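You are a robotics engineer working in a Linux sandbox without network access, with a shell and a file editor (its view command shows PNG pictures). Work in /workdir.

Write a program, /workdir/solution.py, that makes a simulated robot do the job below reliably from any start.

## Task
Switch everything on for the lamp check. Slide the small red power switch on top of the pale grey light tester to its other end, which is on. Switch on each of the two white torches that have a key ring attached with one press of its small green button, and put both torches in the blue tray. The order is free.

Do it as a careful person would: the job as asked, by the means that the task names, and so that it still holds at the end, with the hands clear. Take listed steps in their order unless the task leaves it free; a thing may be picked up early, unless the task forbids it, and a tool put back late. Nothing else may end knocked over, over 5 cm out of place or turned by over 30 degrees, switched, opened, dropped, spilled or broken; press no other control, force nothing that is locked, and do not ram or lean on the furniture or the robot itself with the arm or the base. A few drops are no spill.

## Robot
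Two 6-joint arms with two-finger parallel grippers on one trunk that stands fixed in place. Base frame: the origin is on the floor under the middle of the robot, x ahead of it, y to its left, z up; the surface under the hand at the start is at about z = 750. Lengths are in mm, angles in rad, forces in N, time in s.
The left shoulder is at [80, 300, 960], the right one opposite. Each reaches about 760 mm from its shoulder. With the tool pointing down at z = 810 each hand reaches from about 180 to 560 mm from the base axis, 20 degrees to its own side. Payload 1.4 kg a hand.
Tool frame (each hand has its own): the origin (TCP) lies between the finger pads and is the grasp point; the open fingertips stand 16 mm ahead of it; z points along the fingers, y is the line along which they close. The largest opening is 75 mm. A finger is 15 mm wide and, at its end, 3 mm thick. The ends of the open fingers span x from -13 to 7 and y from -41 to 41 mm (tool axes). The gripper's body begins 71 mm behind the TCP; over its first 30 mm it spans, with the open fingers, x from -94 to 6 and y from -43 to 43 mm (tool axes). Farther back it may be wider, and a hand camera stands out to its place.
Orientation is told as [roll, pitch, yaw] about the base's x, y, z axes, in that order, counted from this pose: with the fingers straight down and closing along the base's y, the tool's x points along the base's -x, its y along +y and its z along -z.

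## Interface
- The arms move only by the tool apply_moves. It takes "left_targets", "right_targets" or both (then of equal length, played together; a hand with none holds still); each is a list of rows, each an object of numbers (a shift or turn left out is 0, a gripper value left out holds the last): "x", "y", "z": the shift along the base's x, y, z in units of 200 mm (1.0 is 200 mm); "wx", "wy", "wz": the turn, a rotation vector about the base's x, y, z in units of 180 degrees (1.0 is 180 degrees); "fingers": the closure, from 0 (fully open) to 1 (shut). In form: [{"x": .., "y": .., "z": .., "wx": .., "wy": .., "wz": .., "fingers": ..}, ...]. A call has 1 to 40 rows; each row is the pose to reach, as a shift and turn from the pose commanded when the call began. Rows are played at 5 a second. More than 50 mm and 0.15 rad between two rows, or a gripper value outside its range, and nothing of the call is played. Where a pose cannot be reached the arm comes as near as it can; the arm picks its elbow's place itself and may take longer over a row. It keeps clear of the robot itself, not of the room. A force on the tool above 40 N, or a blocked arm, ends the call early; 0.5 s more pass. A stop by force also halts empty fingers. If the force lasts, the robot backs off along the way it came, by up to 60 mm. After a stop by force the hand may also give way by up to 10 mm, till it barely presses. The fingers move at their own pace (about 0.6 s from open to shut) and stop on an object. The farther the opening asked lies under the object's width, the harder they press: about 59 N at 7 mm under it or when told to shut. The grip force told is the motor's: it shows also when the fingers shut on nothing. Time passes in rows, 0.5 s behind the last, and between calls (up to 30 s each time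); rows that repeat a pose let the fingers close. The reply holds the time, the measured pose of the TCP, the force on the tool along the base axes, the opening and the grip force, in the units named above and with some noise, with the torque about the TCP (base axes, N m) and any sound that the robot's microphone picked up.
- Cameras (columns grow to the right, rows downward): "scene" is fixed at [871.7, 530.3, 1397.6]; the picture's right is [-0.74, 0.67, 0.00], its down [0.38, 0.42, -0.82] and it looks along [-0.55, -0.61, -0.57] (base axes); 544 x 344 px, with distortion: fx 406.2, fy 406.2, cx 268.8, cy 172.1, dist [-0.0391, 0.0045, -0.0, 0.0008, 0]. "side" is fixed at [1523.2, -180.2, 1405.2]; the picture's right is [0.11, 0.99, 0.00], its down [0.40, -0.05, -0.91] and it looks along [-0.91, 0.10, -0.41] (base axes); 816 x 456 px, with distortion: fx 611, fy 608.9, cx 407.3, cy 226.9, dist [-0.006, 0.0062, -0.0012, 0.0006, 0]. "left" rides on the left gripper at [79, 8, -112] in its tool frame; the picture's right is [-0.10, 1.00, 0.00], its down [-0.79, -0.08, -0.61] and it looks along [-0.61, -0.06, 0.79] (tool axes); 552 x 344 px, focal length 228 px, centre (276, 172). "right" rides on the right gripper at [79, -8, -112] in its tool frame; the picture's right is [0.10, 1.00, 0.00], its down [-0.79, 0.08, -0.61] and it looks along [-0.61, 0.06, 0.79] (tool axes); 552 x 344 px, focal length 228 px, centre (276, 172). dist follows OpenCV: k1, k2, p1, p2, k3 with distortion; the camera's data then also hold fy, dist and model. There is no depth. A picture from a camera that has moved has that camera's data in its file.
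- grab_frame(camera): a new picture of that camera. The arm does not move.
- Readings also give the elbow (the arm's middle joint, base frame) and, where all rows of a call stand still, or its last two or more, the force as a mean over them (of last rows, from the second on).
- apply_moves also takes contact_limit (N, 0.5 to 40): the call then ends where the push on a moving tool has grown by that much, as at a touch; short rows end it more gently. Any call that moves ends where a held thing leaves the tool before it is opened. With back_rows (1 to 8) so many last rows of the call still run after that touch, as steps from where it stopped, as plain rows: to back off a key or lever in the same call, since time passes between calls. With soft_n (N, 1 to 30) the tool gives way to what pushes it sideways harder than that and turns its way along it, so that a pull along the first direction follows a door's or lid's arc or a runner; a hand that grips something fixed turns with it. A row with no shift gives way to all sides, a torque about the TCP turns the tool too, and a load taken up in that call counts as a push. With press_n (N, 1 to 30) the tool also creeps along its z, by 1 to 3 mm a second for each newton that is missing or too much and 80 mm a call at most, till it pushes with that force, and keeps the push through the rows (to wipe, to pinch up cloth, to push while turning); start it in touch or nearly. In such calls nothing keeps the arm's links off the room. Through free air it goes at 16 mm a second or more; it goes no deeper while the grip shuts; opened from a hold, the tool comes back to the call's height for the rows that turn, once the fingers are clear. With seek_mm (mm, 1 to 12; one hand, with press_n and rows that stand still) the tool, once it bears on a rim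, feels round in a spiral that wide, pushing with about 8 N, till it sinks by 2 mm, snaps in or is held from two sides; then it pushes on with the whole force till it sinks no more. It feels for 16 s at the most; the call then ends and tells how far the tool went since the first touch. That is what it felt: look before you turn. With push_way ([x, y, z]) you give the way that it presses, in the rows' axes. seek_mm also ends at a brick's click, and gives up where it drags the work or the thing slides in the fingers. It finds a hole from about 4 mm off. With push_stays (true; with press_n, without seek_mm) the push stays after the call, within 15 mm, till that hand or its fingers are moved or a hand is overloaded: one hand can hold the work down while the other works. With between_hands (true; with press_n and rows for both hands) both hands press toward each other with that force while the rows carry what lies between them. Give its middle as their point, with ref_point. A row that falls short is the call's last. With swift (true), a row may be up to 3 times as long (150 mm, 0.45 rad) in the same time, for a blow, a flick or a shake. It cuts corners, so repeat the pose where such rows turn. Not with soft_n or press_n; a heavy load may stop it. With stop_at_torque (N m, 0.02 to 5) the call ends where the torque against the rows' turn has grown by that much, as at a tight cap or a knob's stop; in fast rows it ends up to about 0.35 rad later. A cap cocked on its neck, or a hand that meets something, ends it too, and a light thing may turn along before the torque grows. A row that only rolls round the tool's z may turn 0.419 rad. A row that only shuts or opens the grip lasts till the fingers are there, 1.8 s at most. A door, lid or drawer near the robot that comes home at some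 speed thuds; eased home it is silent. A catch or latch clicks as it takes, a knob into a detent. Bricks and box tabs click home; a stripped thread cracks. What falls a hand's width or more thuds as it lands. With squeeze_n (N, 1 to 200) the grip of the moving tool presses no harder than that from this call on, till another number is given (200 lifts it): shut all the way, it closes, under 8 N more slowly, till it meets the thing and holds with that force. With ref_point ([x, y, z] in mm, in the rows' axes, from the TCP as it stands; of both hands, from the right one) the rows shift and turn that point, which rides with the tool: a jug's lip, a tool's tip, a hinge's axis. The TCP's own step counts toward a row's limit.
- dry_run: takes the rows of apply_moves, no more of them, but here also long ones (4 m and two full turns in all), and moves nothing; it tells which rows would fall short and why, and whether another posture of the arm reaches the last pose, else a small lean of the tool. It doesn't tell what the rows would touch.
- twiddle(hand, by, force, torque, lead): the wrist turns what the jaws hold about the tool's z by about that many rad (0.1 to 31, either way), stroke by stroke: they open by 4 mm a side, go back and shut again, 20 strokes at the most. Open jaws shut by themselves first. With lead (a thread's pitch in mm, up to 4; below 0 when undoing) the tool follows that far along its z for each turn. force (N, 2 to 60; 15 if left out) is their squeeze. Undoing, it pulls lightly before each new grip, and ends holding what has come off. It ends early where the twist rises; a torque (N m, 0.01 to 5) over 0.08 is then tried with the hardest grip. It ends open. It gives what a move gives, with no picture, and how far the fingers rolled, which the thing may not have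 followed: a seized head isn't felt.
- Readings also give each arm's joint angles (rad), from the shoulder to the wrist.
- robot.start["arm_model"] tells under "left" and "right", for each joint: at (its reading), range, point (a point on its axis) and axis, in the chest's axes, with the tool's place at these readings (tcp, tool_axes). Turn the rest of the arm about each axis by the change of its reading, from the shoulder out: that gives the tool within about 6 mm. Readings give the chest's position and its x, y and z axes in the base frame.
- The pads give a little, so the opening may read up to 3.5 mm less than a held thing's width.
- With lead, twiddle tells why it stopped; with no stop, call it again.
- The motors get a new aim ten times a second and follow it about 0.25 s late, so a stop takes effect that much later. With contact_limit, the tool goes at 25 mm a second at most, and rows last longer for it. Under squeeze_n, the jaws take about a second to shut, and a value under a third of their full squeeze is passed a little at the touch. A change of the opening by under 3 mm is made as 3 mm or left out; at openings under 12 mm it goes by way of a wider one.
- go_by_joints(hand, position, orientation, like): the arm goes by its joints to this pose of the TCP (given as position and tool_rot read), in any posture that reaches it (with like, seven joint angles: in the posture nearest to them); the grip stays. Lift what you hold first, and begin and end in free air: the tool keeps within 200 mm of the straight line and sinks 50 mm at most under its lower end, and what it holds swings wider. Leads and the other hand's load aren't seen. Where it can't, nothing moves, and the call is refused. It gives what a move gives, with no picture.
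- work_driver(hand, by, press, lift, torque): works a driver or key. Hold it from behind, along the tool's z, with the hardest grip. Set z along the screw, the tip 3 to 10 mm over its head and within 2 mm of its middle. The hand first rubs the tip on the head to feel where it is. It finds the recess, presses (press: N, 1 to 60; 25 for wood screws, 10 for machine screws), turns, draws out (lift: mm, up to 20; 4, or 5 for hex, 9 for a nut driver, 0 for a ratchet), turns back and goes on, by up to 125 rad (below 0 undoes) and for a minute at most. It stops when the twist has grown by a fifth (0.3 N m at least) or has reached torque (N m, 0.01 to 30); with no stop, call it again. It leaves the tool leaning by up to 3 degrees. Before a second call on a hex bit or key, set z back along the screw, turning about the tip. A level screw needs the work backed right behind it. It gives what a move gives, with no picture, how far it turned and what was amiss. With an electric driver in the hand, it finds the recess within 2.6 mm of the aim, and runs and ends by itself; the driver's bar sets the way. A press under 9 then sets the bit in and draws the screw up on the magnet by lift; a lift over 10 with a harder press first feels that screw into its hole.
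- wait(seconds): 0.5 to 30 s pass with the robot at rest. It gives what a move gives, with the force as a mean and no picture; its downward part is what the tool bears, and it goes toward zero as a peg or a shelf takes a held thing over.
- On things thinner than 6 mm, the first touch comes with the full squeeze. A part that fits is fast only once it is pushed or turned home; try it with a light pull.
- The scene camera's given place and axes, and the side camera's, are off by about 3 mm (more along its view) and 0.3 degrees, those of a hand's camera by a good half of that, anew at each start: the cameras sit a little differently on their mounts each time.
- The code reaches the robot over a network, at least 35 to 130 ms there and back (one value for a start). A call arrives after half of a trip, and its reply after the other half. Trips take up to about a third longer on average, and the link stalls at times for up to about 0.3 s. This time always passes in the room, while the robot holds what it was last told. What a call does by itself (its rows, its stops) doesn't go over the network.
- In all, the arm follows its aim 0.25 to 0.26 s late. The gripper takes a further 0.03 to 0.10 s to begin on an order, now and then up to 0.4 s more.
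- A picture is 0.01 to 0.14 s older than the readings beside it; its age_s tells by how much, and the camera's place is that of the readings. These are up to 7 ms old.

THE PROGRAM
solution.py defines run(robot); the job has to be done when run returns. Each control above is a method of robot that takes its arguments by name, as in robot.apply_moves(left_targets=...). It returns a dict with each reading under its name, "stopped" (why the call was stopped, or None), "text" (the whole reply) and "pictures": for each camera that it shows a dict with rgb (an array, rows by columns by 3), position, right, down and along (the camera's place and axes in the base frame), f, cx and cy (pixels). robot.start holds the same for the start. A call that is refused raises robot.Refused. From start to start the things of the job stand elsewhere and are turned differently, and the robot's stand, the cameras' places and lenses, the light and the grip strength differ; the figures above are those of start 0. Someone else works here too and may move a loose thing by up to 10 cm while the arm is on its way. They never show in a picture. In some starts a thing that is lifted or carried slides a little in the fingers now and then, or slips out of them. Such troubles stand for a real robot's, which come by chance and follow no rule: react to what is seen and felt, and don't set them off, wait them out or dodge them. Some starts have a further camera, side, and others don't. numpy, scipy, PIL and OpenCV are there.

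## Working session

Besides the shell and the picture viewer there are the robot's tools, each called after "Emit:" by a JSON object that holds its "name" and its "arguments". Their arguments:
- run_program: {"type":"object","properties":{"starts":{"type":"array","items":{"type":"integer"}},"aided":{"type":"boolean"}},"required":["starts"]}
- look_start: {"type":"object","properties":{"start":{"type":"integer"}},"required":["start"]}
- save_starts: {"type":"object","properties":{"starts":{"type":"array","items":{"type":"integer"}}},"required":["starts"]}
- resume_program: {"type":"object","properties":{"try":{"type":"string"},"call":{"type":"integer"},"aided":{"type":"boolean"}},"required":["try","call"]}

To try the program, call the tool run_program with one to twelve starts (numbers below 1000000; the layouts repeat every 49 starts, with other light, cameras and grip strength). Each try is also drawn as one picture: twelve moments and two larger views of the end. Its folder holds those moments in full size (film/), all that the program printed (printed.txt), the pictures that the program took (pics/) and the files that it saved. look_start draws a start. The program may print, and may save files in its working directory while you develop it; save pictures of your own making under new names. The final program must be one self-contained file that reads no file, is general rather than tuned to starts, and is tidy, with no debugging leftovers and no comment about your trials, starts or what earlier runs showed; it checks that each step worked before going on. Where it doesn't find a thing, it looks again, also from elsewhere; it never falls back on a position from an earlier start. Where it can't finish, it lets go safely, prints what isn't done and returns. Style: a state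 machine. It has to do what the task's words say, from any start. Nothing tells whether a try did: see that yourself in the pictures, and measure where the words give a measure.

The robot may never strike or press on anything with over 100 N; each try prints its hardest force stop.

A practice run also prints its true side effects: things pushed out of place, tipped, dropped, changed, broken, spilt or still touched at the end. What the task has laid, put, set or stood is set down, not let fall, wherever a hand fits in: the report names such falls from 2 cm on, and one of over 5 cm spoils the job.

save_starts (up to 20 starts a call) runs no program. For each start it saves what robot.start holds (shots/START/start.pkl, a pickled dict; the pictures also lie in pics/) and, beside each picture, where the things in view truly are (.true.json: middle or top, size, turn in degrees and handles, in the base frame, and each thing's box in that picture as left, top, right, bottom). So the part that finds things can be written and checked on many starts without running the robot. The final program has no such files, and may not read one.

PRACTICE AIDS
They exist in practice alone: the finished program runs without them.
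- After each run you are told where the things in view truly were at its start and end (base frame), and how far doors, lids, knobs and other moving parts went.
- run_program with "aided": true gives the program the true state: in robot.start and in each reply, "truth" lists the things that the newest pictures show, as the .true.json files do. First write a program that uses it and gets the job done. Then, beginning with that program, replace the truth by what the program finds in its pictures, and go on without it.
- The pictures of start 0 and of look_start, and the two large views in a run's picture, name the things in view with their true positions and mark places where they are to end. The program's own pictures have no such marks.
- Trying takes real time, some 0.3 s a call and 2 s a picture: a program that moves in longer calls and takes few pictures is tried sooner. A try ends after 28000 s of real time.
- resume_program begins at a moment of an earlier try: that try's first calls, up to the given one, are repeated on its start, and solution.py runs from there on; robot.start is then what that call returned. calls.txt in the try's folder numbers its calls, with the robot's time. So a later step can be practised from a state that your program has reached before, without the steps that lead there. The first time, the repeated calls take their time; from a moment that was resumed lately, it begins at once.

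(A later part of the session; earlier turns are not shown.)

```bash
cd /workdir; cat src/40_things.py
```

```text
# ---------------------------------------------------------------- the things and how they look

def paleness(view):
    light = view.rgb.min(2).astype(np.float32)
    uv = view.project(WORK_AREA)
    bench = sample(light, uv)[view.shows(uv)]
    dark = np.clip(np.percentile(bench, 20), 40, 75) if len(bench) else 55
    return np.clip((np.sqrt(light / dark) - 1.05) / 0.85, 0, 1) * np.clip(1.3 - 1.6 * blueness(view), 0, 1)


def blueness(view):
    r, g, b = np.moveaxis(view.rgb.astype(np.float32), -1, 0)
    return np.clip((b - (r + g) / 2 - 20) / 55, 0, 1)


def redness(view):
    r, g, b = np.moveaxis(view.rgb.astype(np.float32), -1, 0)
    return np.clip((r - np.maximum(g, b) - 10) / 100, 0, 1)


def silhouette(rings_uv, shape):
    mask = np.zeros(shape, np.uint8)
    for pair in zip(rings_uv, rings_uv[1:]):
        cv2.fillConvexPoly(mask, cv2.convexHull((np.vstack(pair) * 16).astype(np.int32)), 1, shift=4)
    return mask


def rectangle(x0, x1, half_width, z, corner=1.0):
    """Eighty points round a level rectangle with rounded corners."""
    points = []
    corners = [(x1 - corner, half_width - corner), (x0 + corner, half_width - corner),
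               (x0 + corner, corner - half_width), (x1 - corner, corner - half_width)]
    for i, (a, b) in enumerate(zip(corners, corners[1:] + corners[:1])):
        angles = (i + np.r_[0.33, 0.67, np.ones(18)]) * math.pi / 2
        middles = np.vstack([a, a, np.linspace(a, b, 18)])
        points.append(np.c_[middles, np.full(20, z)] + corner * heading(angles))
    return np.vstack(points)


class Shape:
    """A solid given by a row of cross-sections, and the colour in which it stands out."""

    def __init__(self, rings, colour, coarse=np.s_[:, ::2]):
        self.rings, self.colour = np.array(rings), colour
        self.coarse = self.rings[coarse]
        self.radius = norm(self.rings[..., :2]).max()
        self.middle = (self.rings[..., 2].min() + self.rings[..., 2].max()) / 2

    def search(self, view, near, radius):
        """Poses near a point at which the silhouette matches the picture, best first."""
        step, half = self.radius / 22, 44
        n = half + math.ceil(radius / step)
        middle = near + self.middle * UP
        grid = plane_grid(near[0] - n * step, near[1] - n * step, 2 * n + 1, 2 * n + 1, step, middle[2])
        uv = view.project(grid)
        image = np.where(view.shows(uv), sample(view.feature(self.colour), uv), 0.4).astype(np.float32)
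        ray = middle - view.c
        found = []
        for yaw in np.radians(np.arange(0, 360, 10)):
            rays = Thing(self, near, yaw).place(self.coarse) - view.c
            flat = rays * (ray[2] / np.minimum(rays[..., 2:], -1)) - ray
            inside = silhouette(flat[..., 1::-1] / step + half, (2 * half + 1,) * 2) > 0
            rim = grow(inside, 4) & ~inside
            template = inside / max(inside.sum(), 1) - rim / max(rim.sum(), 1)
            _, best, _, (j, i) = cv2.minMaxLoc(cv2.matchTemplate(image, template.astype(np.float32), cv2.TM_CCORR))
            found.append((best, Thing(self, grid[i + half, j + half] - self.middle * UP, yaw)))
        return [thing for score, thing in sorted(found, key=lambda item: -item[0]) if score > 0.15]

    def match(self, view, near, radius):
        """The best fitting pose near a point, and the best one facing the other way."""
        found = self.search(view, near, radius)
        reverse = [t for t in found if abs(wrap(t.yaw - found[0].yaw)) > 2 and norm(t.p - found[0].p) < 20]
        widest = 0.18 * self.radius / view.pixel_size(near)
        searches = [pixels for pixels in (24, 14) if pixels < 1.4 * widest] + [7, 4, 2]
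        return sorted((t.track([view], searches) for t in found[:1] + reverse[:1]), key=lambda t: -t.fit)


class Thing:
    """A shape at a place on a level surface; `fit` is the share of its outline last confirmed."""

    def __init__(self, shape, p, yaw, fit=0.0):
        self.shape, self.p, self.yaw, self.fit = shape, np.array(p, float), yaw, fit

    def place(self, points):
        return np.asarray(points, float) @ rot_z(self.yaw).T + self.p

    def local(self, points):
        return (points - self.p) @ rot_z(self.yaw)

    def shifted(self, d):
        return Thing(self.shape, self.p + [d[0], d[1], 0], self.yaw + d[2] / self.shape.radius)

    def outline(self, view):
        """The shape's points that lie on its outline in this view, and the outline's normals."""
        uv = view.project(self.place(self.shape.rings))
        # For the points far outside the picture, their ring's most central one stands in.
        out = norm(uv - view.centre)
        uv = np.where((out > 600)[..., None], uv[np.arange(len(uv)), out.argmin(1)][:, None], uv)
        scale = min(4.0, 700 / np.ptp(uv, axis=(0, 1)).max())
        fine = scale * (uv - uv.min((0, 1))) + 12
        mask = silhouette(fine, (int(fine[..., 1].max()) + 12, int(fine[..., 0].max()) + 12))
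        u, v = np.moveaxis(fine.round().astype(int), -1, 0)
        on = (cv2.distanceTransform(mask, cv2.DIST_L2, 5)[v, u] < 1.5) & (out <= 600)
        dv, du = np.gradient(blur(mask, 5))
        normals = -np.stack([du[v, u], dv[v, u]], -1)[on]
        return self.shape.rings[on], normals / (norm(normals)[:, None] + 1e-9)

    def edges(self, view, search):
        """Outline points with an edge near them, their normals, the edges, and how many were sought."""
        if view.shows(view.project(self.place(self.shape.coarse))).mean() < 0.25:
            return np.zeros((0, 3)), np.zeros((0, 2)), np.zeros((0, 2)), 0
        points, normals = self.outline(view)
        uv = view.project(self.place(points))
        t = np.arange(-search - 0.75, search + 0.76, 0.25)
        profile = sample(view.feature(self.shape.colour), uv[:, None] + normals[:, None] * t[:, None])
        drop = profile[:, :-6] - profile[:, 6:]
        k = drop.argmax(1)
        edges = uv + normals * t[3:-3][k][:, None]
        visible = view.shows(uv, 3)
        found = visible & view.shows(edges) & (drop.max(1) > 0.06) & (k > 0) & (k < drop.shape[1] - 1)
        return points[found], normals[found], edges[found], max(visible.sum(), 0.6 * len(points))

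    def track(self, views, searches=(7, 4, 2)):
        """The pose nearby at which the outline fits the pictures."""
        thing = self
        for search in searches:
            seen = [(view, *thing.edges(view, search)) for view in views]
            if sum(len(item[1]) for item in seen) < 15:
                return Thing(self.shape, self.p, self.yaw)

            def misses(d):
                return np.concatenate([dot(view.project(thing.shifted(d).place(points)) - edges, normals)
                                       for view, points, normals, edges, _ in seen])

            best = least_squares(lambda d: np.r_[misses(d), 0.05 * d], np.zeros(3),
                                 loss="cauchy", f_scale=search / 4).x
            share = (np.abs(misses(best)) < 1.2).sum() / sum(item[4] for item in seen)
            thing = thing.shifted(best)
        thing.fit = share
        return thing

    def contrast(self, view):
        """How well the silhouette stands out in a view, and how much that view counts."""
        uv = view.project(self.place(self.shape.coarse))
        if view.shows(uv).mean() < 0.3:
            return 0.0, 0.0
        inside = silhouette(uv, view.hidden.shape) > 0
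        rim = grow(inside, max(2, round(math.sqrt(inside.sum()) / 8))) & ~inside & ~view.hidden
        image = view.feature(self.shape.colour)
        inside &= ~view.hidden
        if not inside.any() or not rim.any():
            return 0.0, 0.0
        return image[inside].mean() - image[rim].mean(), view.shows(uv).mean() ** 2 / view.pixel_size(self.p)


def torch_shape(side):
    """A torch lying flat, head at +x, with its button on the right (side 1) or on the left (-1)."""
    sections = np.array([  # x, left, right, half height, thickest at
        [-31.5, 3.2, -1.2, 3.7, 0.8], [-30, 8.5, -7.1, 5.5, 0.7], [-27, 12.4, -10.9, 8.1, 0.6],
        [-23, 15.1, -13.7, 10.4, 0.7], [-18, 16.3, -15.5, 12.7, 2.2], [-12, 16.4, -16.4, 14.2, 3.3],
        [-6, 16.4, -16.3, 14.4, 3.4], [0, 16.0, -15.4, 13.4, 3.3], [4, 15.4, -14.1, 11.1, 3.1],
        [8, 13.0, -12.7, 8.3, 3.1], [11, 12.7, -8.8, 10.7, 2.6], [14, 13.7, -9.8, 11.6, 2.4],
        [18, 14.7, -10.7, 12.5, 2.3], [24, 15.0, -11.0, 13.0, 2.3], [31.5, 15.2, -11.2, 13.2, 2.3]])
    xs, t = np.linspace(-31.5, 31.5, 43), np.linspace(0, 2 * math.pi, 48, endpoint=False)
    left, right, half, thickest = [np.interp(xs, sections[:, 0], column)[:, None] for column in sections.T[1:]]
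    y = thickest + np.where(np.cos(t) > 0, left - thickest, thickest - right) * np.cos(t)
    rings = np.stack([xs[:, None] + 0 * y, y, half * np.sin(t)], -1) @ euler("YX", rad(-2.5), rad(-10)).T
    return Shape(rings * [1, side, 1] + TORCH_AXIS * UP, paleness, np.s_[::3, ::3])


WORK_AREA = plane_grid(300, -360, 36, 72, 10, BENCH_Z)
TORCH_AXIS = 12.2
TORCH = {side: torch_shape(side) for side in (1, -1)}
HOUSING_TOP = 62.0
TESTER = Shape([rectangle(-115, 115, 45, z) for z in (0, 8)]
               + [rectangle(39, 113.5, 44, z) for z in (8, 35, HOUSING_TOP)], paleness)
SLIDER = Shape([rectangle(-4, 4, 5.5, z)[::2] for z in (1.3, 4.8, 8.3)], redness)
SLIDER_OFF, SLIDER_TRAVEL = np.array([57.0, -29.0, HOUSING_TOP]), 10.0
TRAY_FLOOR = np.array([86.0, 66.0, 4.0])
TRAY = Shape([rectangle(-89, 89, 69, 0, 8), rectangle(-95, 95, 75, 37, 10), rectangle(-98, 98, 78, 40, 12)], blueness)


def ring_evidence(torch, view):
    """How clearly a picture shows a key ring lying at the torch's tail (0 to 1)."""
    x, y = combinations(np.arange(-64, -24, 1.25), np.arange(-32, 32, 1.25))
    centres = np.stack([x, y, np.full_like(x, 1.5)], -1)[np.hypot(x + 31, y) < 32][:, None]
    ways = heading(np.linspace(0, 2 * math.pi, 24, endpoint=False))
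    blue = blur(np.sqrt(view.rgb[..., 2].astype(np.float32)), 0.5)
    inner, wire, outer = [view.project(torch.place(centres + r * ways)) for r in (6.5, 11, 15.5)]
    ridge = sample(blue, wire) - np.maximum(sample(blue, inner), sample(blue, outer))
    body = grow(silhouette(view.project(torch.place(torch.shape.coarse)), blue.shape), 1).astype(np.float32)
    seen = view.shows(wire) & (sample(body, wire) + sample(body, outer) < 0.5)
    return ((np.clip(ridge, -1, 1) * seen).sum(1) / np.maximum(seen.sum(1), 17)).max()


def slot_evidence(torch, view):
    """Above 0 if the dark slot, and with it the button, is on the torch's right."""
    light = view.rgb[..., 1].astype(np.float32)
    right, left = [sample(light, view.project(torch.place(plane_grid(-16, y, 13, 5, 1, 24)))).mean() for y in (-8, 4)]
    return (left - right) / (left + right)


def find(shape, views, most):
    """Poses at which the views together show the shape, each with a `score`, best first."""
    step = shape.radius / 8
    grid = plane_grid(150, -620, round(660 / step), round(1240 / step), step, BENCH_Z + shape.middle)
    total, weight = 0.0, 1e-6
    for view in views:
        uv = view.project(grid)
        share = view.shows(uv) / view.pixel_size(grid)
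        total, weight = total + share * sample(view.feature(shape.colour), uv), weight + share
    blobs = blur(total / weight, 2.5) - blur(total / weight, 7)
    reach = np.minimum(*[norm((grid - shoulder(hand))[..., :2]) for hand in SIDE])
    peaks = (blobs == cv2.dilate(blobs, np.ones((7, 7)))) & (blobs > 0.08) & (reach < 750)
    found = []
    for seed in grid[peaks][np.argsort(-blobs[peaks])][:most]:
        around = seed + 0.8 * shape.radius * heading(np.arange(12) * math.pi / 6)
        ranked = sorted(views, key=lambda v: -v.shows(v.project(around)).mean() ** 3 / v.pixel_size(seed))
        for view in ranked[:3]:
            for thing in shape.match(view, seed - shape.middle * UP, 0.6 * shape.radius):
                contrasts, weights = np.array([thing.contrast(v) for v in views]).T
                thing.score = thing.fit * (contrasts @ weights) / (weights.sum() + 1e-9)
                found.append(thing)
    return sorted(found, key=lambda thing: -thing.score)


def relocate(thing, view, radius=0):
    """The thing's pose in a new picture, sought within a radius if it has moved; None if it is not there.

    A picture taken at a flat angle, or with the thing partly hidden, can only confirm a pose.
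    """
    ray = thing.p + thing.shape.middle * UP - view.c
    shown = view.shows(view.project(thing.place(thing.shape.coarse))).mean()
    pose = thing.track([view])
    if not radius and (-ray[2] < 0.55 * norm(ray) or shown < 0.7):
        return thing if shown < 0.5 or pose.fit > 0.45 or thing.contrast(view)[0] > 0.08 else None
    if radius and (pose.fit < 0.7 or pose.contrast(view)[0] < 0.4):
        pose = max([pose] + thing.shape.match(view, thing.p, radius), key=lambda t: t.fit * t.contrast(view)[0])
    return pose if pose.fit > 0.45 and pose.contrast(view)[0] > 0.2 else None


def find_slider(tester, view):
    """The red slider on a tester and how far it is from its off end, or None."""
    found = SLIDER.search(view, tester.place(SLIDER_OFF + [SLIDER_TRAVEL / 2, 0, 0]), 16)
    slider = found and Thing(SLIDER, found[0].p, tester.yaw).track([view], (3, 2))
    if not slider or slider.contrast(view)[0] < 0.25:
        return None
    slider.yaw, slider.travel = tester.yaw, (tester.local(slider.p) - SLIDER_OFF)[0]
    return slider


def find_tester(views):
    for tester in find(TESTER, views, 4)[:6]:
        tester = tester.track(views, (9, 6, 4, 2))
        if tester.fit > 0.35 and any(find_slider(tester, view) for view in views):
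            return tester
    return None


def find_tray(views):
    found = find(TRAY, views, 4)
    return found[0].track(views, (4, 2)) if found and found[0].score > 0.48 else None


def in_tray(torch, tray):
    return tray is not None and (np.abs(tray.local(torch.p)[:2]) < TRAY_FLOOR[:2] - 5).all()


def find_torches(views, tray, known):
    """Up to two torches with a key ring. One in the tray, or near where one was known, may hide its ring."""
    torches = []
    for torch in find(TORCH[1], views, 24):
        if len(torches) == 2 or torch.score < 0.28:
            break
        if any(norm(torch.p - other.p) < 28 for other in torches):
            continue
        ring = max([ring_evidence(torch, view) for view in views if view.pixel_size(torch.p) < 2.4], default=0)
        expected = any(norm(torch.p - other.pose.p) < 130 for other in known)
        print('      cand', torch.p.round(0), round(math.degrees(wrap(torch.yaw))), round(torch.score, 2), round(ring, 2), expected) #DEV
        if in_tray(torch, tray):
            torch.p[2] += TRAY_FLOOR[2]
            torches.append(torch)
        elif (ring > 0.45 and torch.score + ring > 1.05) or (expected and torch.score > 0.4):
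            torches.append(torch)
    return torches
```

```bash
cd /workdir; cat src/50_terrain.py src/70_plan.py
```

```text
# ---------------------------------------------------------------- what stands in the way

SPOT_YAWS = np.radians(np.arange(0, 360, 15))


def gripper_points(opening):
    """Points all over the fingers, and a little under the gripper's body and its camera, in the tool frame."""
    front = polyline(np.vstack([FINGER_INNER, [[-55, 1.5, -40], [-97, 2, -58]]]), 6)
    back = polyline(np.vstack([FINGER_OUTER, [[9, 24, -55]]]), 6)
    thickness = np.interp(-front[:, 2], [-15, -8, 9, 38, 55], [3, 5.5, 8, 16, 24])
    edges = np.vstack([front, front + np.outer(thickness, [0, 1, 0]), back, back * [1, 0, 1]])
    half = max(opening / 2 + 24, 45)
    plate = combinations(np.linspace(-97, 8, 10), np.linspace(-half, half, 10), [-55.0])
    camera = combinations([20, 35, 50, 65, 78, 91, 104], [-22, -11, 0, 11, 22], [-100.0])
    return np.vstack([finger(edges, 1, opening), finger(edges, -1, opening),
                      np.stack(plate, -1), np.stack(camera, -1)])


class Terrain:
    """The height of the bench and of what stands on it, as a map."""

    STEP = 3.0
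    GRID = plane_grid(60, -660, 270, 440, STEP, BENCH_Z)

    def __init__(self, heights):
        self.heights = np.array(heights, np.float32)
        self.widened = {}

    def cells(self, points):
        index = (np.asarray(points)[..., :2] - self.GRID[0, 0, :2]) / self.STEP
        return np.clip(index.round().astype(np.int32), 0, np.array(self.heights.shape, np.int32) - 1)

    def set_level(self, points, height=None):
        """Puts the area that the points span at this height; by default a little over the highest of them."""
        height = points[..., 2].max() + 5 if height is None else height
        cells = np.ascontiguousarray(self.cells(points).reshape(-1, 2)[:, ::-1])
        cv2.fillConvexPoly(self.heights, cv2.convexHull(cells), float(height))

    def at(self, values, points):
        return values[tuple(np.moveaxis(self.cells(points), -1, 0))]

    def clearance(self, p, R, points, margin):
        """For tool poses, the least height of the points over anything within margin of them."""
        if margin not in self.widened:
            size = 2 * round(margin / self.STEP) + 1
            self.widened[margin] = cv2.dilate(self.heights, cv2.getStructuringElement(cv2.MORPH_ELLIPSE, (size, size)))
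        placed = p[..., None, :] + points @ np.swapaxes(R, -1, -2)
        return (placed[..., 2] - self.at(self.widened[margin], placed)).min(-1)


class Scene:
    """What a survey found: the things of the job, the loose clutter and the bench's extent."""

    def __init__(self, views, bench, known=()):
        views = [view for view in views if view]
        self.tester, self.tray = find_tester(views), find_tray(views)
        self.torches = [Torch(pose) for pose in find_torches(views, self.tray, known)]
        self.inherit(known)
        grid = Terrain.GRID + 4 * UP
        least = np.full(grid.shape[:2], 2.0)
        for view in views:
            uv = view.project(grid)
            least = np.where(view.shows(uv), np.minimum(least, sample(view.feature(paleness), uv)), least)
        self.clutter = Terrain(np.where(grow((least > 0.35) & (least < 2), 1), BENCH_Z + 18, BENCH_Z))
        for torch in self.torches:
            self.clutter.set_level(torch.pose.place(rectangle(-34, 34, 18, 0)), BENCH_Z)
        for thing in filter(None, (self.tester, self.tray)):
            self.clutter.set_level(thing.place(thing.shape.rings * 1.03), BENCH_Z)
        ink = (bench.total / (bench.weight + 1e-6))[::2, ::2]
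        self.printed = blur(ink * ink, 5) > 0.04 ** 2

    def inherit(self, known):
        """Carries over what was known of each torch from the nearest one of an earlier survey."""
        pairs = sorted(((new, old) for new in self.torches for old in known),
                       key=lambda pair: norm(pair[0].pose.p - pair[1].pose.p))
        while pairs:
            new, old = pairs[0]
            new.lit, new.strokes = old.lit, old.strokes
            pairs = [pair for pair in pairs if pair[0] is not new and pair[1] is not old]

    def masked(self, view):
        """The view without the pixels that the tester's housing covers."""
        view = copy.copy(view)
        housing = self.tester.place(TESTER.rings[2:]) if self.tester else np.zeros((0, 0, 3))
        ahead = housing[(housing - view.c) @ view.R[:, 2] > 15]
        if len(ahead) > 2:
            view.hidden = view.hidden | grow(silhouette([view.project(ahead)] * 2, view.hidden.shape), 2)
        return view

    def move_tray(self, tray):
        """Takes in the tray's new pose, with the torches in it, and tells how far its rim has moved."""
        old, self.tray = self.tray, tray
        tray.yaw = old.yaw + wrap(2 * (tray.yaw - old.yaw)) / 2
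        for torch in self.torches:
            if in_tray(torch.pose, old):
                torch.pose = Thing(torch.pose.shape, tray.place(old.local(torch.pose.p)),
                                   torch.pose.yaw + tray.yaw - old.yaw)
        return norm(tray.place(TRAY.coarse) - old.place(TRAY.coarse)).max()

    def terrain(self, without=None, clutter=True):
        terrain = Terrain(self.clutter.heights if clutter else Terrain.GRID[..., 2])
        if self.tray:
            terrain.set_level(self.tray.place(TRAY.rings))
            x, y, z = TRAY_FLOOR
            terrain.set_level(self.tray.place(rectangle(2 - x, x - 2, y - 2, 0)), BENCH_Z + z)
        for torch in self.torches:
            if torch is not without:
                terrain.set_level(torch.pose.place(torch.pose.shape.coarse))
        if self.tester and without is not self.tester:
            terrain.set_level(self.tester.place(TESTER.rings[:2]), BENCH_Z + 18)
            terrain.set_level(self.tester.place(TESTER.rings[2:]))
            terrain.set_level(self.tester.place(SLIDER.rings + SLIDER_OFF))
        return terrain

    def stations(self, torch):
        """Spots (x, y, z, yaw) on the free bench where a torch may be laid, and the room round each."""
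        terrain = self.terrain(without=torch)
        free = self.printed & (terrain.heights <= BENCH_Z)
        room = Terrain.STEP * cv2.distanceTransform(free.astype(np.uint8), cv2.DIST_L2, 5)
        spots = np.stack(combinations(np.arange(250, 600, 25), np.arange(-300, 301, 25), [BENCH_Z], SPOT_YAWS), -1)
        room = terrain.at(room, spots)
        return spots[room > 42], room[room > 42]

    def slots(self):
        """Spots in the two halves of the tray, and how far each leaves the ring from the walls."""
        x, y, z, yaw = combinations([-46, -36, 36, 46], [-22, 0, 22], [TRAY_FLOOR[2]], SPOT_YAWS)
        middles = np.stack([x, y, z], -1)
        room = (TRAY_FLOOR - np.abs(middles - 50 * heading(yaw)))[:, :2].min(1)
        return np.c_[self.tray.place(middles), yaw + self.tray.yaw], room


class Torch:
    """What is known of a torch: its pose, its button's side, whether it is lit and how often that was tried."""

    def __init__(self, pose):
        self.pose, self.side, self.lit, self.strokes = pose, 1, False, 0

    def turn_over(self):
        self.side = -self.side
        self.pose = Thing(TORCH[self.side], self.pose.p, self.pose.yaw)

    def spot(self):
        return np.r_[self.pose.p, self.pose.yaw]


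# ---------------------------------------------------------------- choosing how to take and where to put

PAD, FINGERTIP = np.array([-4.0, 0.0, 7.0]), np.array([4.0, 0.0, 16.0])
LINE_OF_SIGHT = polyline([[79, 0, -112], [25, 0, -15]], 6)
NO_WAY = -9.0


class Holds:
    """Tool poses in a thing's frame, each with its opening and with a cost for being less sure."""

    def __init__(self, p, R, opening, cost):
        self.p, self.R = p, R
        self.opening, self.cost = np.broadcast_to(opening, p.shape[:-1]), np.broadcast_to(cost, p.shape[:-1])

    def __getitem__(self, index):
        return Holds(self.p[index], self.R[index], self.opening[index], self.cost[index])

    def at(self, spots):
        """The tool poses for things at these spots (x, y, z, yaw)."""
        Z = rot_z(spots[..., 3])
        return spots[..., :3] + turned(Z, self.p), Z @ self.R

    def on(self, thing):
        return self.at(np.r_[thing.p, thing.yaw])


def pinches(middle, opening, floor, pad=PAD, skews=(0,), rolls=(0, -10, 10, -18, 18, -25, 25)):
    """Holds across a thing's x axis with the fingers' `pad` at `middle` and their tips no lower than `floor`."""
    way, skew, pitch, roll = np.radians(combinations([0, 180], skews, [-15, 0, 10, 20, 27, 33, 38], rolls))
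    R = tool_axes(way + skew, pitch, roll)
    opening = opening + 16 * np.abs(skew) - 14 * np.abs(roll)
    p = middle - turned(R, pad)
    lowest = p[:, 2] + (R[:, 2] @ gripper_points(0).T).min(1) - opening / 2 * np.abs(R[:, 2, 1])
    p[:, 2] += np.maximum(floor * (1 - 1.8 * np.abs(roll)) - lowest, 0)
    return Holds(p, R, opening, 0.1 * np.abs(pitch - 0.1) + 0.5 * np.abs(roll) + 0.4 * np.abs(skew))


def grasps(side, opening):
    """Holds on the torch's body. A skewed one turns the finger on the button's side away from the button."""
    return pinches([-12, 0, TORCH_AXIS], opening, 3.5, skews=-side * np.array([0, 15, 30]))


def presses(side):
    """Holds at which closing the fingers pushes the button in, with the torch's other flank as the backing."""
    pitch = np.radians([0, 8, 15])
    p = np.stack([8.7 - 11 * np.tan(pitch), np.full(3, 1.0 * side), np.full(3, 24.0)], -1)
    return Holds(p, tool_axes(rad(8) * side, pitch), 48.0, 0.3 * pitch)


PLAIN_GRASPS = pinches([-12, 0, TORCH_AXIS], 50, 3.5, rolls=[0])
# Fingertips that touched the housing would brake the switch.
SLIDER_GRASPS = pinches([0, 0, 0], 34, 5.2, FINGERTIP, rolls=(0, -10, 10))


class Planner:
    """Rates holds and spots for one thing by the joints' margin and the room round the hand."""

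    def __init__(self, scene, arms, failed, thing):
        self.scene, self.arms, self.failed = scene, arms, failed
        self.solid, self.cluttered = scene.terrain(thing, clutter=False), scene.terrain(thing)

    def rate(self, arm, holds, spots, load=np.zeros((0, 3)), bonus=0.0, most=200, gap=3):
        """A score for each pairing of holds and spots; the room is worked out for the best ones only."""
        p, R = holds.at(spots)
        ease = arm.ease(p, R)
        score = np.where(ease > 0.01, ease - holds.cost + bonus, NO_WAY).ravel()
        order = np.argsort(-score)
        score[order[most:]] = NO_WAY
        openings = np.broadcast_to(holds.opening, ease.shape).ravel()
        best = order[:most][score[order[:most]] > NO_WAY]
        for opening in np.unique(openings[best]):
            some = best[openings[best] == opening]
            pose = p.reshape(-1, 3)[some], R.reshape(-1, 3, 3)[some], np.vstack([gripper_points(opening), load])
            score[some] -= 0.12 * (self.cluttered.clearance(*pose, 3) < -3)
            score[some] -= sum(0.08 * (self.solid.clearance(*pose, margin) < -3) for margin in (9, 15))
            score[some[self.solid.clearance(*pose, gap) < -3]] = NO_WAY
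        return score.reshape(ease.shape)

    def ranked(self, holds, spot, gap=3):
        """The usable (score, arm, hold) at a spot, best first; a blocked view or a failure counts against one."""
        p, R = holds.at(spot)
        blind = self.solid.clearance(p, R, LINE_OF_SIGHT, 6) < 0
        options = []
        for arm in self.arms:
            scores = self.rate(arm, holds, spot, gap=gap)
            failures = sum((R * axes).sum((1, 2)) > 2.75 for hand, axes in self.failed if hand is arm)
            options += [(score, arm, holds[i]) for i, score in enumerate(scores - 0.4 * blind - 0.15 * failures)
                        if scores[i] > NO_WAY]
        return sorted(options, key=lambda option: -option[0])


class TorchPlanner(Planner):
    """Finds a torch's next step: a press, a move to the tray, or a move to a better spot on the bench."""

    def __init__(self, scene, arms, failed, torch):
        super().__init__(scene, arms, failed, torch)
        self.torch = torch
        self.slots, ring_room = scene.slots()
        self.slot_bonus = 0.6 + 0.004 * np.minimum(ring_room, 12)
        self.stations, room = scene.stations(torch)
        worth = np.max([self.onward(arm) for arm in arms], 0)
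        if not torch.lit:
            worth = np.minimum(worth, np.max([self.reach(arm, presses(torch.side)).max(1) for arm in arms], 0))
        way = norm(self.stations[:, :3] - torch.pose.p)
        self.station_bonus = np.where(worth > 0.02, 1.5 * worth - 0.9, -1.9) + np.minimum(room, 90) / 200 - way / 5000

    def reach(self, arm, holds):
        return arm.ease(*holds.at(self.stations[:, None])) - holds.cost

    def onward(self, arm):
        """For each station, how easily this arm takes a torch from there to the tray."""
        into_tray = [self.rate(arm, hold, self.slots, most=100).max() > NO_WAY for hold in PLAIN_GRASPS]
        return np.minimum(self.reach(arm, PLAIN_GRASPS), np.where(into_tray, 0.3, NO_WAY)).max(1, initial=NO_WAY)

    def destination(self, arm, hold):
        """The best (score, spot) for the torch, held like this."""
        load = (self.torch.pose.shape.coarse[::2, ::2].reshape(-1, 3) - hold.p) @ hold.R
        choices = [(self.stations, self.station_bonus)] + ([(self.slots, self.slot_bonus)] if self.torch.lit else [])
        spots, bonus = (np.concatenate(parts) for parts in zip(*choices))
        scores = self.rate(arm, hold, spots, load, bonus, most=120)
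        return (scores.max(), spots[scores.argmax()]) if len(spots) else (NO_WAY, None)

    def press(self):
        options = [] if self.torch.lit or in_tray(self.torch.pose, self.scene.tray) else \
            self.ranked(presses(self.torch.side), self.torch.spot())
        return options[0][1:] if options and options[0][0] > -0.05 else None

    def grasp(self):
        """The arm and hold that lead on best; the fingers open less for a torch that is hemmed in."""
        for opening, gap in ((50, 3), (43, 3), (43, 0)):
            options = self.ranked(grasps(self.torch.side, opening), self.torch.spot(), gap)
            options = [option for arm in self.arms for option in [o for o in options if o[1] is arm][:14]]
            totals = [score + self.destination(arm, hold)[0] for score, arm, hold in options]
            if options and max(totals) > NO_WAY / 2:
                return options[np.argmax(totals)][1:]
        return None
```

```bash
cd /workdir; cat src/80_job.py
```

```text
# ---------------------------------------------------------------- the job

# Places to look from, for the left hand and mirrored for the right: x, y, z, yaw and pitch in degrees.
LOOKOUTS = [[(375, 120, 910, -15, 7), (500, 130, 900, -15, 18)],
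            [(340, 260, 900, 0, 0), (480, 290, 910, 0, 14), (450, 60, 895, -35, 15)],
            [(330, 60, 900, -60, 5), (440, 190, 900, 35, 10), (550, 120, 875, -20, 25)]]
TORCH_SQUEEZE, SLIDER_SQUEEZE = 22, 45
# Opening and squeeze for the first press and for further ones if that did not switch.
PRESS_STROKES = [(27.8, 6), (27.3, 6.5), (26.8, 7.5), (26.0, 9)]
# Extra height of the pinch and weight on the tester, for the first push of its switch and for further ones.
SLIDER_PUSHES = [(0.0, 16), (0.8, 19), (0.0, 22), (1.2, 24), (-0.6, 24), (0.4, 24)]
NEARLY_SHUT, RING_HANG = 35.0, 35.0
MOST_TROUBLES, MOST_STATES = 10, 200


def glow(arm, view):
    """How much a lit torch between the fingers brightens their inner faces; about 1 for an unlit one."""
    light, view = view.rgb.astype(np.float32).mean(2), view.placed(arm.mount.c, arm.mount.R)

    def brightness(x, z):
        patch = plane_grid(x - 3, z - 3, 7, 7, 1, arm.opening() / 2)[..., [0, 2, 1]]
        return sum(np.median(sample(light, view.project(patch * [1, sign, 1]))) for sign in (-1, 1))

    return brightness(1, -14) / max(brightness(-22, -28), 1)


class Job:
    """A state machine: each state is a method that does one step, checks it and returns the next state."""

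    def __init__(self, robot):
        self.robot, self.bench = robot, BenchMap()
        self.arms = [Arm(robot, hand, self.bench) for hand in SIDE]
        self.fixed = chart_bench(robot, self.arms, self.bench)
        self.scene = Scene([self.bench.locate(arm.view_of(robot.start["pictures"][arm.hand])) for arm in self.arms]
                           + list(self.fixed.values()), self.bench)
        self.arm = self.torch = self.hold = self.spot = self.lifted_at = self.slider_on = None
        self.switched = self.confirmed = False
        self.failed, self.troubles, self.pushes = [], 0, 0

    def run(self):
        state = self.survey
        for _ in range(MOST_STATES):
            try:
                print(f'[{max(a.reply["time"] for a in self.arms):.0f}]', state.__name__) #DEV
                state = state()
            except (Trouble, self.robot.Refused, ValueError, cv2.error) as trouble:
                print("Trouble:", trouble)
                self.troubles += 1
                state = self.recover if self.troubles <= 2 * MOST_TROUBLES else None
            if state is None:
                break
        print("Not done: " + "; ".join(self.undone()) if self.undone() else "Done.")

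    def undone(self):
        torches = self.scene.torches
        counts = (("not found", 2 - len(torches)), ("not switched on", sum(not torch.lit for torch in torches)),
                  ("not in the tray", sum(not in_tray(torch.pose, self.scene.tray) for torch in torches)))
        return ["the tester is not switched on"] * (not self.switched) + \
            [f"{count} of the torches {fault}" for fault, count in counts if count]

    # ------------------------------------------------------------ helpers

    def go(self, arm, p, R):
        """Takes an empty hand to a pose, or above it, after the other one has left the work area."""
        if arm is not self.arm:
            self.park()
            arm.stay()
        self.arm = arm
        arm.travel(p, R, self.scene.terrain(), gripper_points(FULL_OPENING), 40)
        if arm.opening() < FULL_OPENING - 2:
            arm.grip(FULL_OPENING)

    def park(self):
        if self.arm:
            self.go(self.arm, *self.arm.home)
        self.arm = None

    def fixed_views(self):
        return [View(self.robot.grab_frame(camera=name)["pictures"][name]).placed(view.c, view.R)
                for name, view in self.fixed.items()]

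    def watch_tray(self):
        """Follows the tray if a fixed camera shows it clearly elsewhere."""
        for view in self.fixed_views():
            old = self.scene.tray
            new = relocate(old, view, 110)
            print('   watch', new and ((new.p - old.p).round(), round(new.fit, 2), round(new.contrast(view)[0], 2)), round(old.contrast(view)[0], 2)) #DEV
            if new and norm(new.p - old.p) > 15 and new.contrast(view)[0] > old.contrast(view)[0] + 0.1:
                self.scene.move_tray(new)

    def holding(self):
        return self.arm.opening() > 20

    def back_off(self, distance=30):
        p, R = self.arm.pose()
        self.arm.line(p - distance * R[:, 2], R, step=8)

    def sight(self, torch, view, search=0):
        """Updates a torch's pose from a picture."""
        pose = relocate(torch.pose, self.scene.masked(view), search)
        if not pose:
            raise Trouble("the torch is not where it was")
        print('   sight', pose.p.round(1), round(math.degrees(wrap(pose.yaw)), 1), 'fit', round(pose.fit, 2), 'contrast', round(pose.contrast(view)[0], 2), 'ring', round(ring_evidence(pose, view), 2), 'slot', round(slot_evidence(pose, view), 2), 'glow', round(glow(self.arm, view), 2), view.located, len(self.robot.log) - 1) #DEV
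        torch.pose = pose

    def align(self, target, refresh, tolerance):
        """Brings the hand down into its hold on a thing, which `refresh` finds anew in each picture."""
        arm, hold = self.arm, self.hold
        p, R = hold.on(target)
        arm.line(p - 28 * R[:, 2], R, opening=hold.opening, squeeze_n=200)
        arm.settle(p - 28 * R[:, 2], R, 2.0, 2)
        target = refresh(arm.look())
        if norm(hold.on(target)[0] - p) > 4:
            p, R = hold.on(target)
            arm.settle(p - 28 * R[:, 2], R, 2.0, 2)
        for _ in range(7):
            arm.settle(*hold.on(target))
            view = arm.look()
            target = refresh(view)
            miss = target.local(arm.pose()[0]) - hold.p
            print('   miss', miss.round(1), np.degrees(to_rotvec(arm.pose()[1] @ hold.on(target)[1].T)).round(1)) #DEV
            if (np.abs(miss) < tolerance).all() and norm(to_rotvec(arm.pose()[1] @ hold.on(target)[1].T)) < 0.08:
                return view
        raise Trouble("the hand did not get into its place")

    def refresh_torch(self, view):
        self.sight(self.torch, view)
        return self.torch.pose

    # ------------------------------------------------------------ states

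    def survey(self):
        """Looks over the bench, from further places if something is missing; older pictures are dropped."""
        earlier, known = [], self.scene.torches
        for lookouts in LOOKOUTS + LOOKOUTS[:1]:
            views = []
            for arm in sorted(self.arms, key=lambda arm: arm is not self.arm):
                side = SIDE[arm.hand]
                poses = [(np.array([x, y * side, z], float), tool_axes(rad(yaw * side), rad(pitch)))
                         for x, y, z, yaw, pitch in lookouts]
                for p, R in poses + self.tray_lookout(arm):
                    self.go(arm, p, R)
                    views.append(arm.look())
            self.park()
            views = [view for view in views if view.located]
            fixed = self.fixed_views()
            self.scene = Scene(earlier + views + fixed, self.bench, known)
            self.robot.note('survey', earlier + views + fixed) #DEV
            if self.scene.tester and self.scene.tray and len(self.scene.torches) == 2:
                break
            earlier = views
        print('   ', [(t.p.round(1), round(math.degrees(wrap(t.yaw)), 1)) for t in [self.scene.tester, self.scene.tray] + [t.pose for t in self.scene.torches] if t], [t.lit for t in self.scene.torches]) #DEV
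        self.confirmed = True
        return self.choose

    def tray_lookout(self, arm):
        """A pose that looks down into the tray, if it is on this arm's side."""
        tray = self.scene.tray
        if tray is None or (tray.p[1] > 0) != (arm.hand == "left"):
            return []
        way = tray.p - shoulder(arm.hand)
        R = tool_axes(math.atan2(way[1], way[0]), np.radians([6, 14, 22, 30, 38]))
        p = tray.p - turned(R, [-14, 0, 152])
        best = np.argmax(np.minimum(joint_margin(arm.hand, p, R), 0.3))
        return [(p[best], R[best])]

    def choose(self):
        if not self.switched and self.scene.tester and self.pushes < len(SLIDER_PUSHES):
            return self.slide
        tray = self.scene.tray
        waiting = [torch for torch in self.scene.torches if tray and not (torch.lit and in_tray(torch.pose, tray))]
        waiting.sort(key=lambda torch: (not torch.lit, torch is not self.torch, norm(torch.pose.p[:2])))
        for torch in waiting:
            self.watch_tray()
            planner = TorchPlanner(self.scene, self.arms, self.failed, torch)
            for plan, state in ((planner.press, self.press), (planner.grasp, self.pick)):
                step = plan()
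                if step:
                    self.torch, self.confirmed = torch, False
                    return self.approach(*step, state)
        return self.finish if self.confirmed else self.survey

    def approach(self, arm, hold, state):
        """Hovers over the torch and checks that it lies as the plan assumed."""
        torch, expected, self.hold = self.torch, self.torch.pose, hold
        p, R = hold.on(expected)
        print('   plan', state.__name__, arm.hand, Rotation.from_matrix(hold.R @ TOOL_DOWN).as_euler('ZXY', degrees=True).round() * [1, 1, -1], 'ease', arm.ease(p, R).round(2)) #DEV
        self.go(arm, p - 28 * R[:, 2] + 30 * UP, R)
        view = arm.look()
        self.sight(torch, view, search=30)
        if slot_evidence(torch.pose, view) * torch.side < -0.1:
            torch.turn_over()
            return self.choose
        moved = norm(torch.pose.p - expected.p) > 6 or abs(wrap(torch.pose.yaw - expected.yaw)) > 0.15
        return self.choose if moved or arm.ease(*hold.on(torch.pose)) < 0 else state

    def slide(self):
        """Pinches the tester's switch and pushes it to its far end."""
        scene = self.scene
        height, weight = SLIDER_PUSHES[self.pushes]
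        self.confirmed = False
        options = Planner(scene, self.arms, self.failed, scene.tester).ranked(
            SLIDER_GRASPS, np.r_[scene.tester.place(SLIDER_OFF + [SLIDER_TRAVEL / 2, 0, 0]), scene.tester.yaw])
        if not options:
            raise Trouble("the tester's switch is out of reach")
        _, arm, hold = options[0]
        self.hold = Holds(hold.p + height * UP, hold.R, hold.opening, hold.cost)

        def refresh(view):
            tester = scene.tester.track([view], (16, 9, 5, 2))
            slider = tester.fit > 0.35 and find_slider(tester, view)
            print('   tester', tester.p.round(1), round(math.degrees(tester.yaw), 1), round(tester.fit, 2), slider and (slider.p.round(1), round(slider.travel, 1), round(slider.fit, 2)), view.located, len(self.robot.log) - 1) #DEV
            if not slider:
                raise Trouble("the tester is not where it was")
            scene.tester = tester
            return slider

        def inspect():
            p, R = self.hold.on(Thing(SLIDER, scene.tester.place(SLIDER_OFF), scene.tester.yaw))
            self.go(arm, p + HOVER * UP, R)
            return refresh(arm.look())

        slider = inspect()
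        if self.slider_on is None:
            self.slider_on = SLIDER_TRAVEL + np.clip(slider.travel, -1.5, 1.5)
        remaining = self.slider_on - slider.travel
        if remaining > 0.6:
            self.align(slider, refresh, [2.0, 4, 1.0])
            self.pushes += 1
            arm.grip(0, SLIDER_SQUEEZE, hold=6)
            if not 6 < arm.opening() < 15:
                raise Trouble("the fingers missed the tester's switch")
            # The tester stands loose: it stays put as long as the push is well under the weight on it.
            arm.push(heading(slider.yaw), remaining + 0.4, 0.7 * weight, weight)
            arm.grip(self.hold.opening)
            self.back_off()
            remaining = self.slider_on - inspect().travel
        self.switched = remaining <= 0.6
        return self.choose

    def press(self):
        """Presses the torch's button once and checks by its glow that it is lit."""
        arm, torch = self.arm, self.torch
        before = glow(arm, self.align(torch.pose, self.refresh_torch, [1.9, 2.0, 2.0]))
        torch.lit = before > (1.9 if torch.strokes else 2.3)
        if not torch.lit:
            opening, squeeze = PRESS_STROKES[min(torch.strokes, len(PRESS_STROKES) - 1)]
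            torch.strokes += 1
            # Even a stroke that ends early may have switched, so the glow decides.
            with contextlib.suppress(Trouble):
                arm.grip(opening, squeeze, hold=8)
            print('   pressed', arm.opening(), arm.reply[arm.hand + '_finger_force']) #DEV
            arm.grip(self.hold.opening, hold=4)
            view = arm.look()
            torch.lit = glow(arm, view) > 1.4 * before
            self.sight(torch, view, search=15)
        self.back_off()
        if not torch.lit and torch.strokes > 6:
            raise Trouble("the torch does not light")
        return self.choose

    def pick(self):
        arm, torch, hold = self.arm, self.torch, self.hold
        self.align(torch.pose, self.refresh_torch, [3.5, 4.0, 2.0])
        arm.clicks = 0
        tilt = abs(hold.R[2, 1])
        if tilt > 0.25:
            # The lower finger of a tilted hand rises as it closes, which makes room to reach deeper.
            arm.grip(NEARLY_SHUT, TORCH_SQUEEZE)
            p, R = hold.on(torch.pose)
            arm.settle(p - tilt * (hold.opening - NEARLY_SHUT) / 2 * UP, R, tries=2)
        arm.grip(0, TORCH_SQUEEZE, hold=6)
        print('   gripped', arm.opening(), arm.reply[arm.hand + '_finger_force']) #DEV
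        if not 24 < arm.opening() < hold.opening - 4:
            raise Trouble("the fingers did not close on the torch")
        self.gauge(torch.pose, arm.look())
        self.lifted_at = arm.pose()
        return self.carry

    def gauge(self, expected, view):
        """Measures how the torch sits in the hand."""
        held = relocate(expected, self.scene.masked(view)) or expected
        print('   gauge', expected.local(held.p).round(1), round(math.degrees(held.yaw - expected.yaw), 1), round(held.fit, 2), view.located, len(self.robot.log) - 1) #DEV
        p, R = self.arm.pose()
        self.hold = Holds(held.local(p), rot_z(-held.yaw) @ R, self.hold.opening, 0.0)

    def carry(self):
        """Carries the torch low over the bench to its next spot; a tray that has moved is followed."""
        arm, torch, scene = self.arm, self.torch, self.scene
        self.watch_tray()
        score, spot = TorchPlanner(scene, self.arms, self.failed, torch).destination(arm, self.hold)
        if score <= NO_WAY:
            raise Trouble("there is no place for the torch")
        print('   to', spot[:3].round(1), round(math.degrees(wrap(spot[3]))), round(score, 2)) #DEV
        self.spot = Thing(torch.pose.shape, spot[:3], spot[3])
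        p, R = self.hold.on(self.spot)
        if in_tray(self.spot, scene.tray):
            self.move_load(p, R, over=scene.tray.place(TRAY.rings) + RING_HANG * UP)
            view = arm.look()
            tray = relocate(scene.tray, view, 110)
            print('   tray', tray and (tray.p.round(1), round(math.degrees(wrap(tray.yaw)), 1), round(tray.fit, 2), np.round(tray.contrast(view), 2)), arm.pose()[0].round(), view.located, len(self.robot.log) - 1) #DEV
            if not tray:
                raise Trouble("the tray is not where it was")
            if scene.move_tray(tray) > 6:
                return self.carry
        else:
            # Coming in head first lets the key ring trail behind rather than end up under the torch.
            self.move_load(p - 45 * heading(self.spot.yaw), R)
        self.move_load(p, R)
        view = arm.look()
        p, R = arm.pose()
        axes = R @ self.hold.R.T
        self.gauge(Thing(torch.pose.shape, p - axes @ self.hold.p, math.atan2(axes[1, 0], axes[0, 0])), view)
        return self.set_down

    def move_load(self, p, R, over=None):
        """Takes the held torch to just above a pose, keeping higher than the area that `over` spans."""
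        arm, hold, terrain = self.arm, self.hold, self.scene.terrain(self.torch)
        if over is not None:
            terrain.set_level(over)
        load = (self.torch.pose.shape.coarse.reshape(-1, 3) - hold.p) @ hold.R
        arm.travel(p, R, terrain, np.vstack([gripper_points(32), load]), 14, step=20, low=True)
        if not self.holding():
            raise Trouble("the torch slipped out")

    def lower_and_release(self, p, R):
        arm = self.arm
        arm.settle(np.r_[p[:2], arm.pose()[0][2]], R, 2.0, 3)
        arm.settle(p - UP, R, tries=1)
        for _ in range(2):
            if arm.pose()[0][2] > p[2] + 1:
                arm.settle(np.r_[arm.pose()[0][:2], p[2] - 1], R, tries=1)
        print('   lowered', (arm.pose()[0] - p).round(1), arm.opening()) #DEV
        arm.grip(self.hold.opening, hold=4)
        self.lifted_at = None
        if arm.clicks:
            self.torch.lit = False

    def set_down(self):
        arm, torch = self.arm, self.torch
        self.lower_and_release(*self.hold.on(self.spot))
        torch.pose = self.spot
        self.back_off(28)
        arm.rise(30)
        self.sight(torch, arm.look(), search=30)
        return self.choose

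    def recover(self):
        """Gets the hand clear, with a torch still in it laid down first."""
        arm = self.arm
        if arm:
            self.failed.append((arm, (self.lifted_at or arm.pose())[1]))
            if self.lifted_at:
                self.put_back()
            arm.grip(max(arm.opening(), 50))
            arm.rise(40)
        return self.survey if self.troubles < MOST_TROUBLES else self.finish

    def put_back(self):
        """Lays the torch, if it is still held, back where it was lifted, or failing that where the hand is."""
        arm, (p, R), self.lifted_at = self.arm, self.lifted_at, None
        for _ in range(2):
            with contextlib.suppress(Trouble):
                arm.grip(0, TORCH_SQUEEZE, hold=6)
                if self.holding():
                    self.move_load(p, R)
                    arm.look()
                    self.lower_and_release(p, R)
                break
            p = np.r_[arm.pose()[0][:2], p[2]]
        self.torch.pose.p[:2] = arm.pose()[0][:2]

    def finish(self):
        self.park()


def run(robot):
    Job(robot).run()
```

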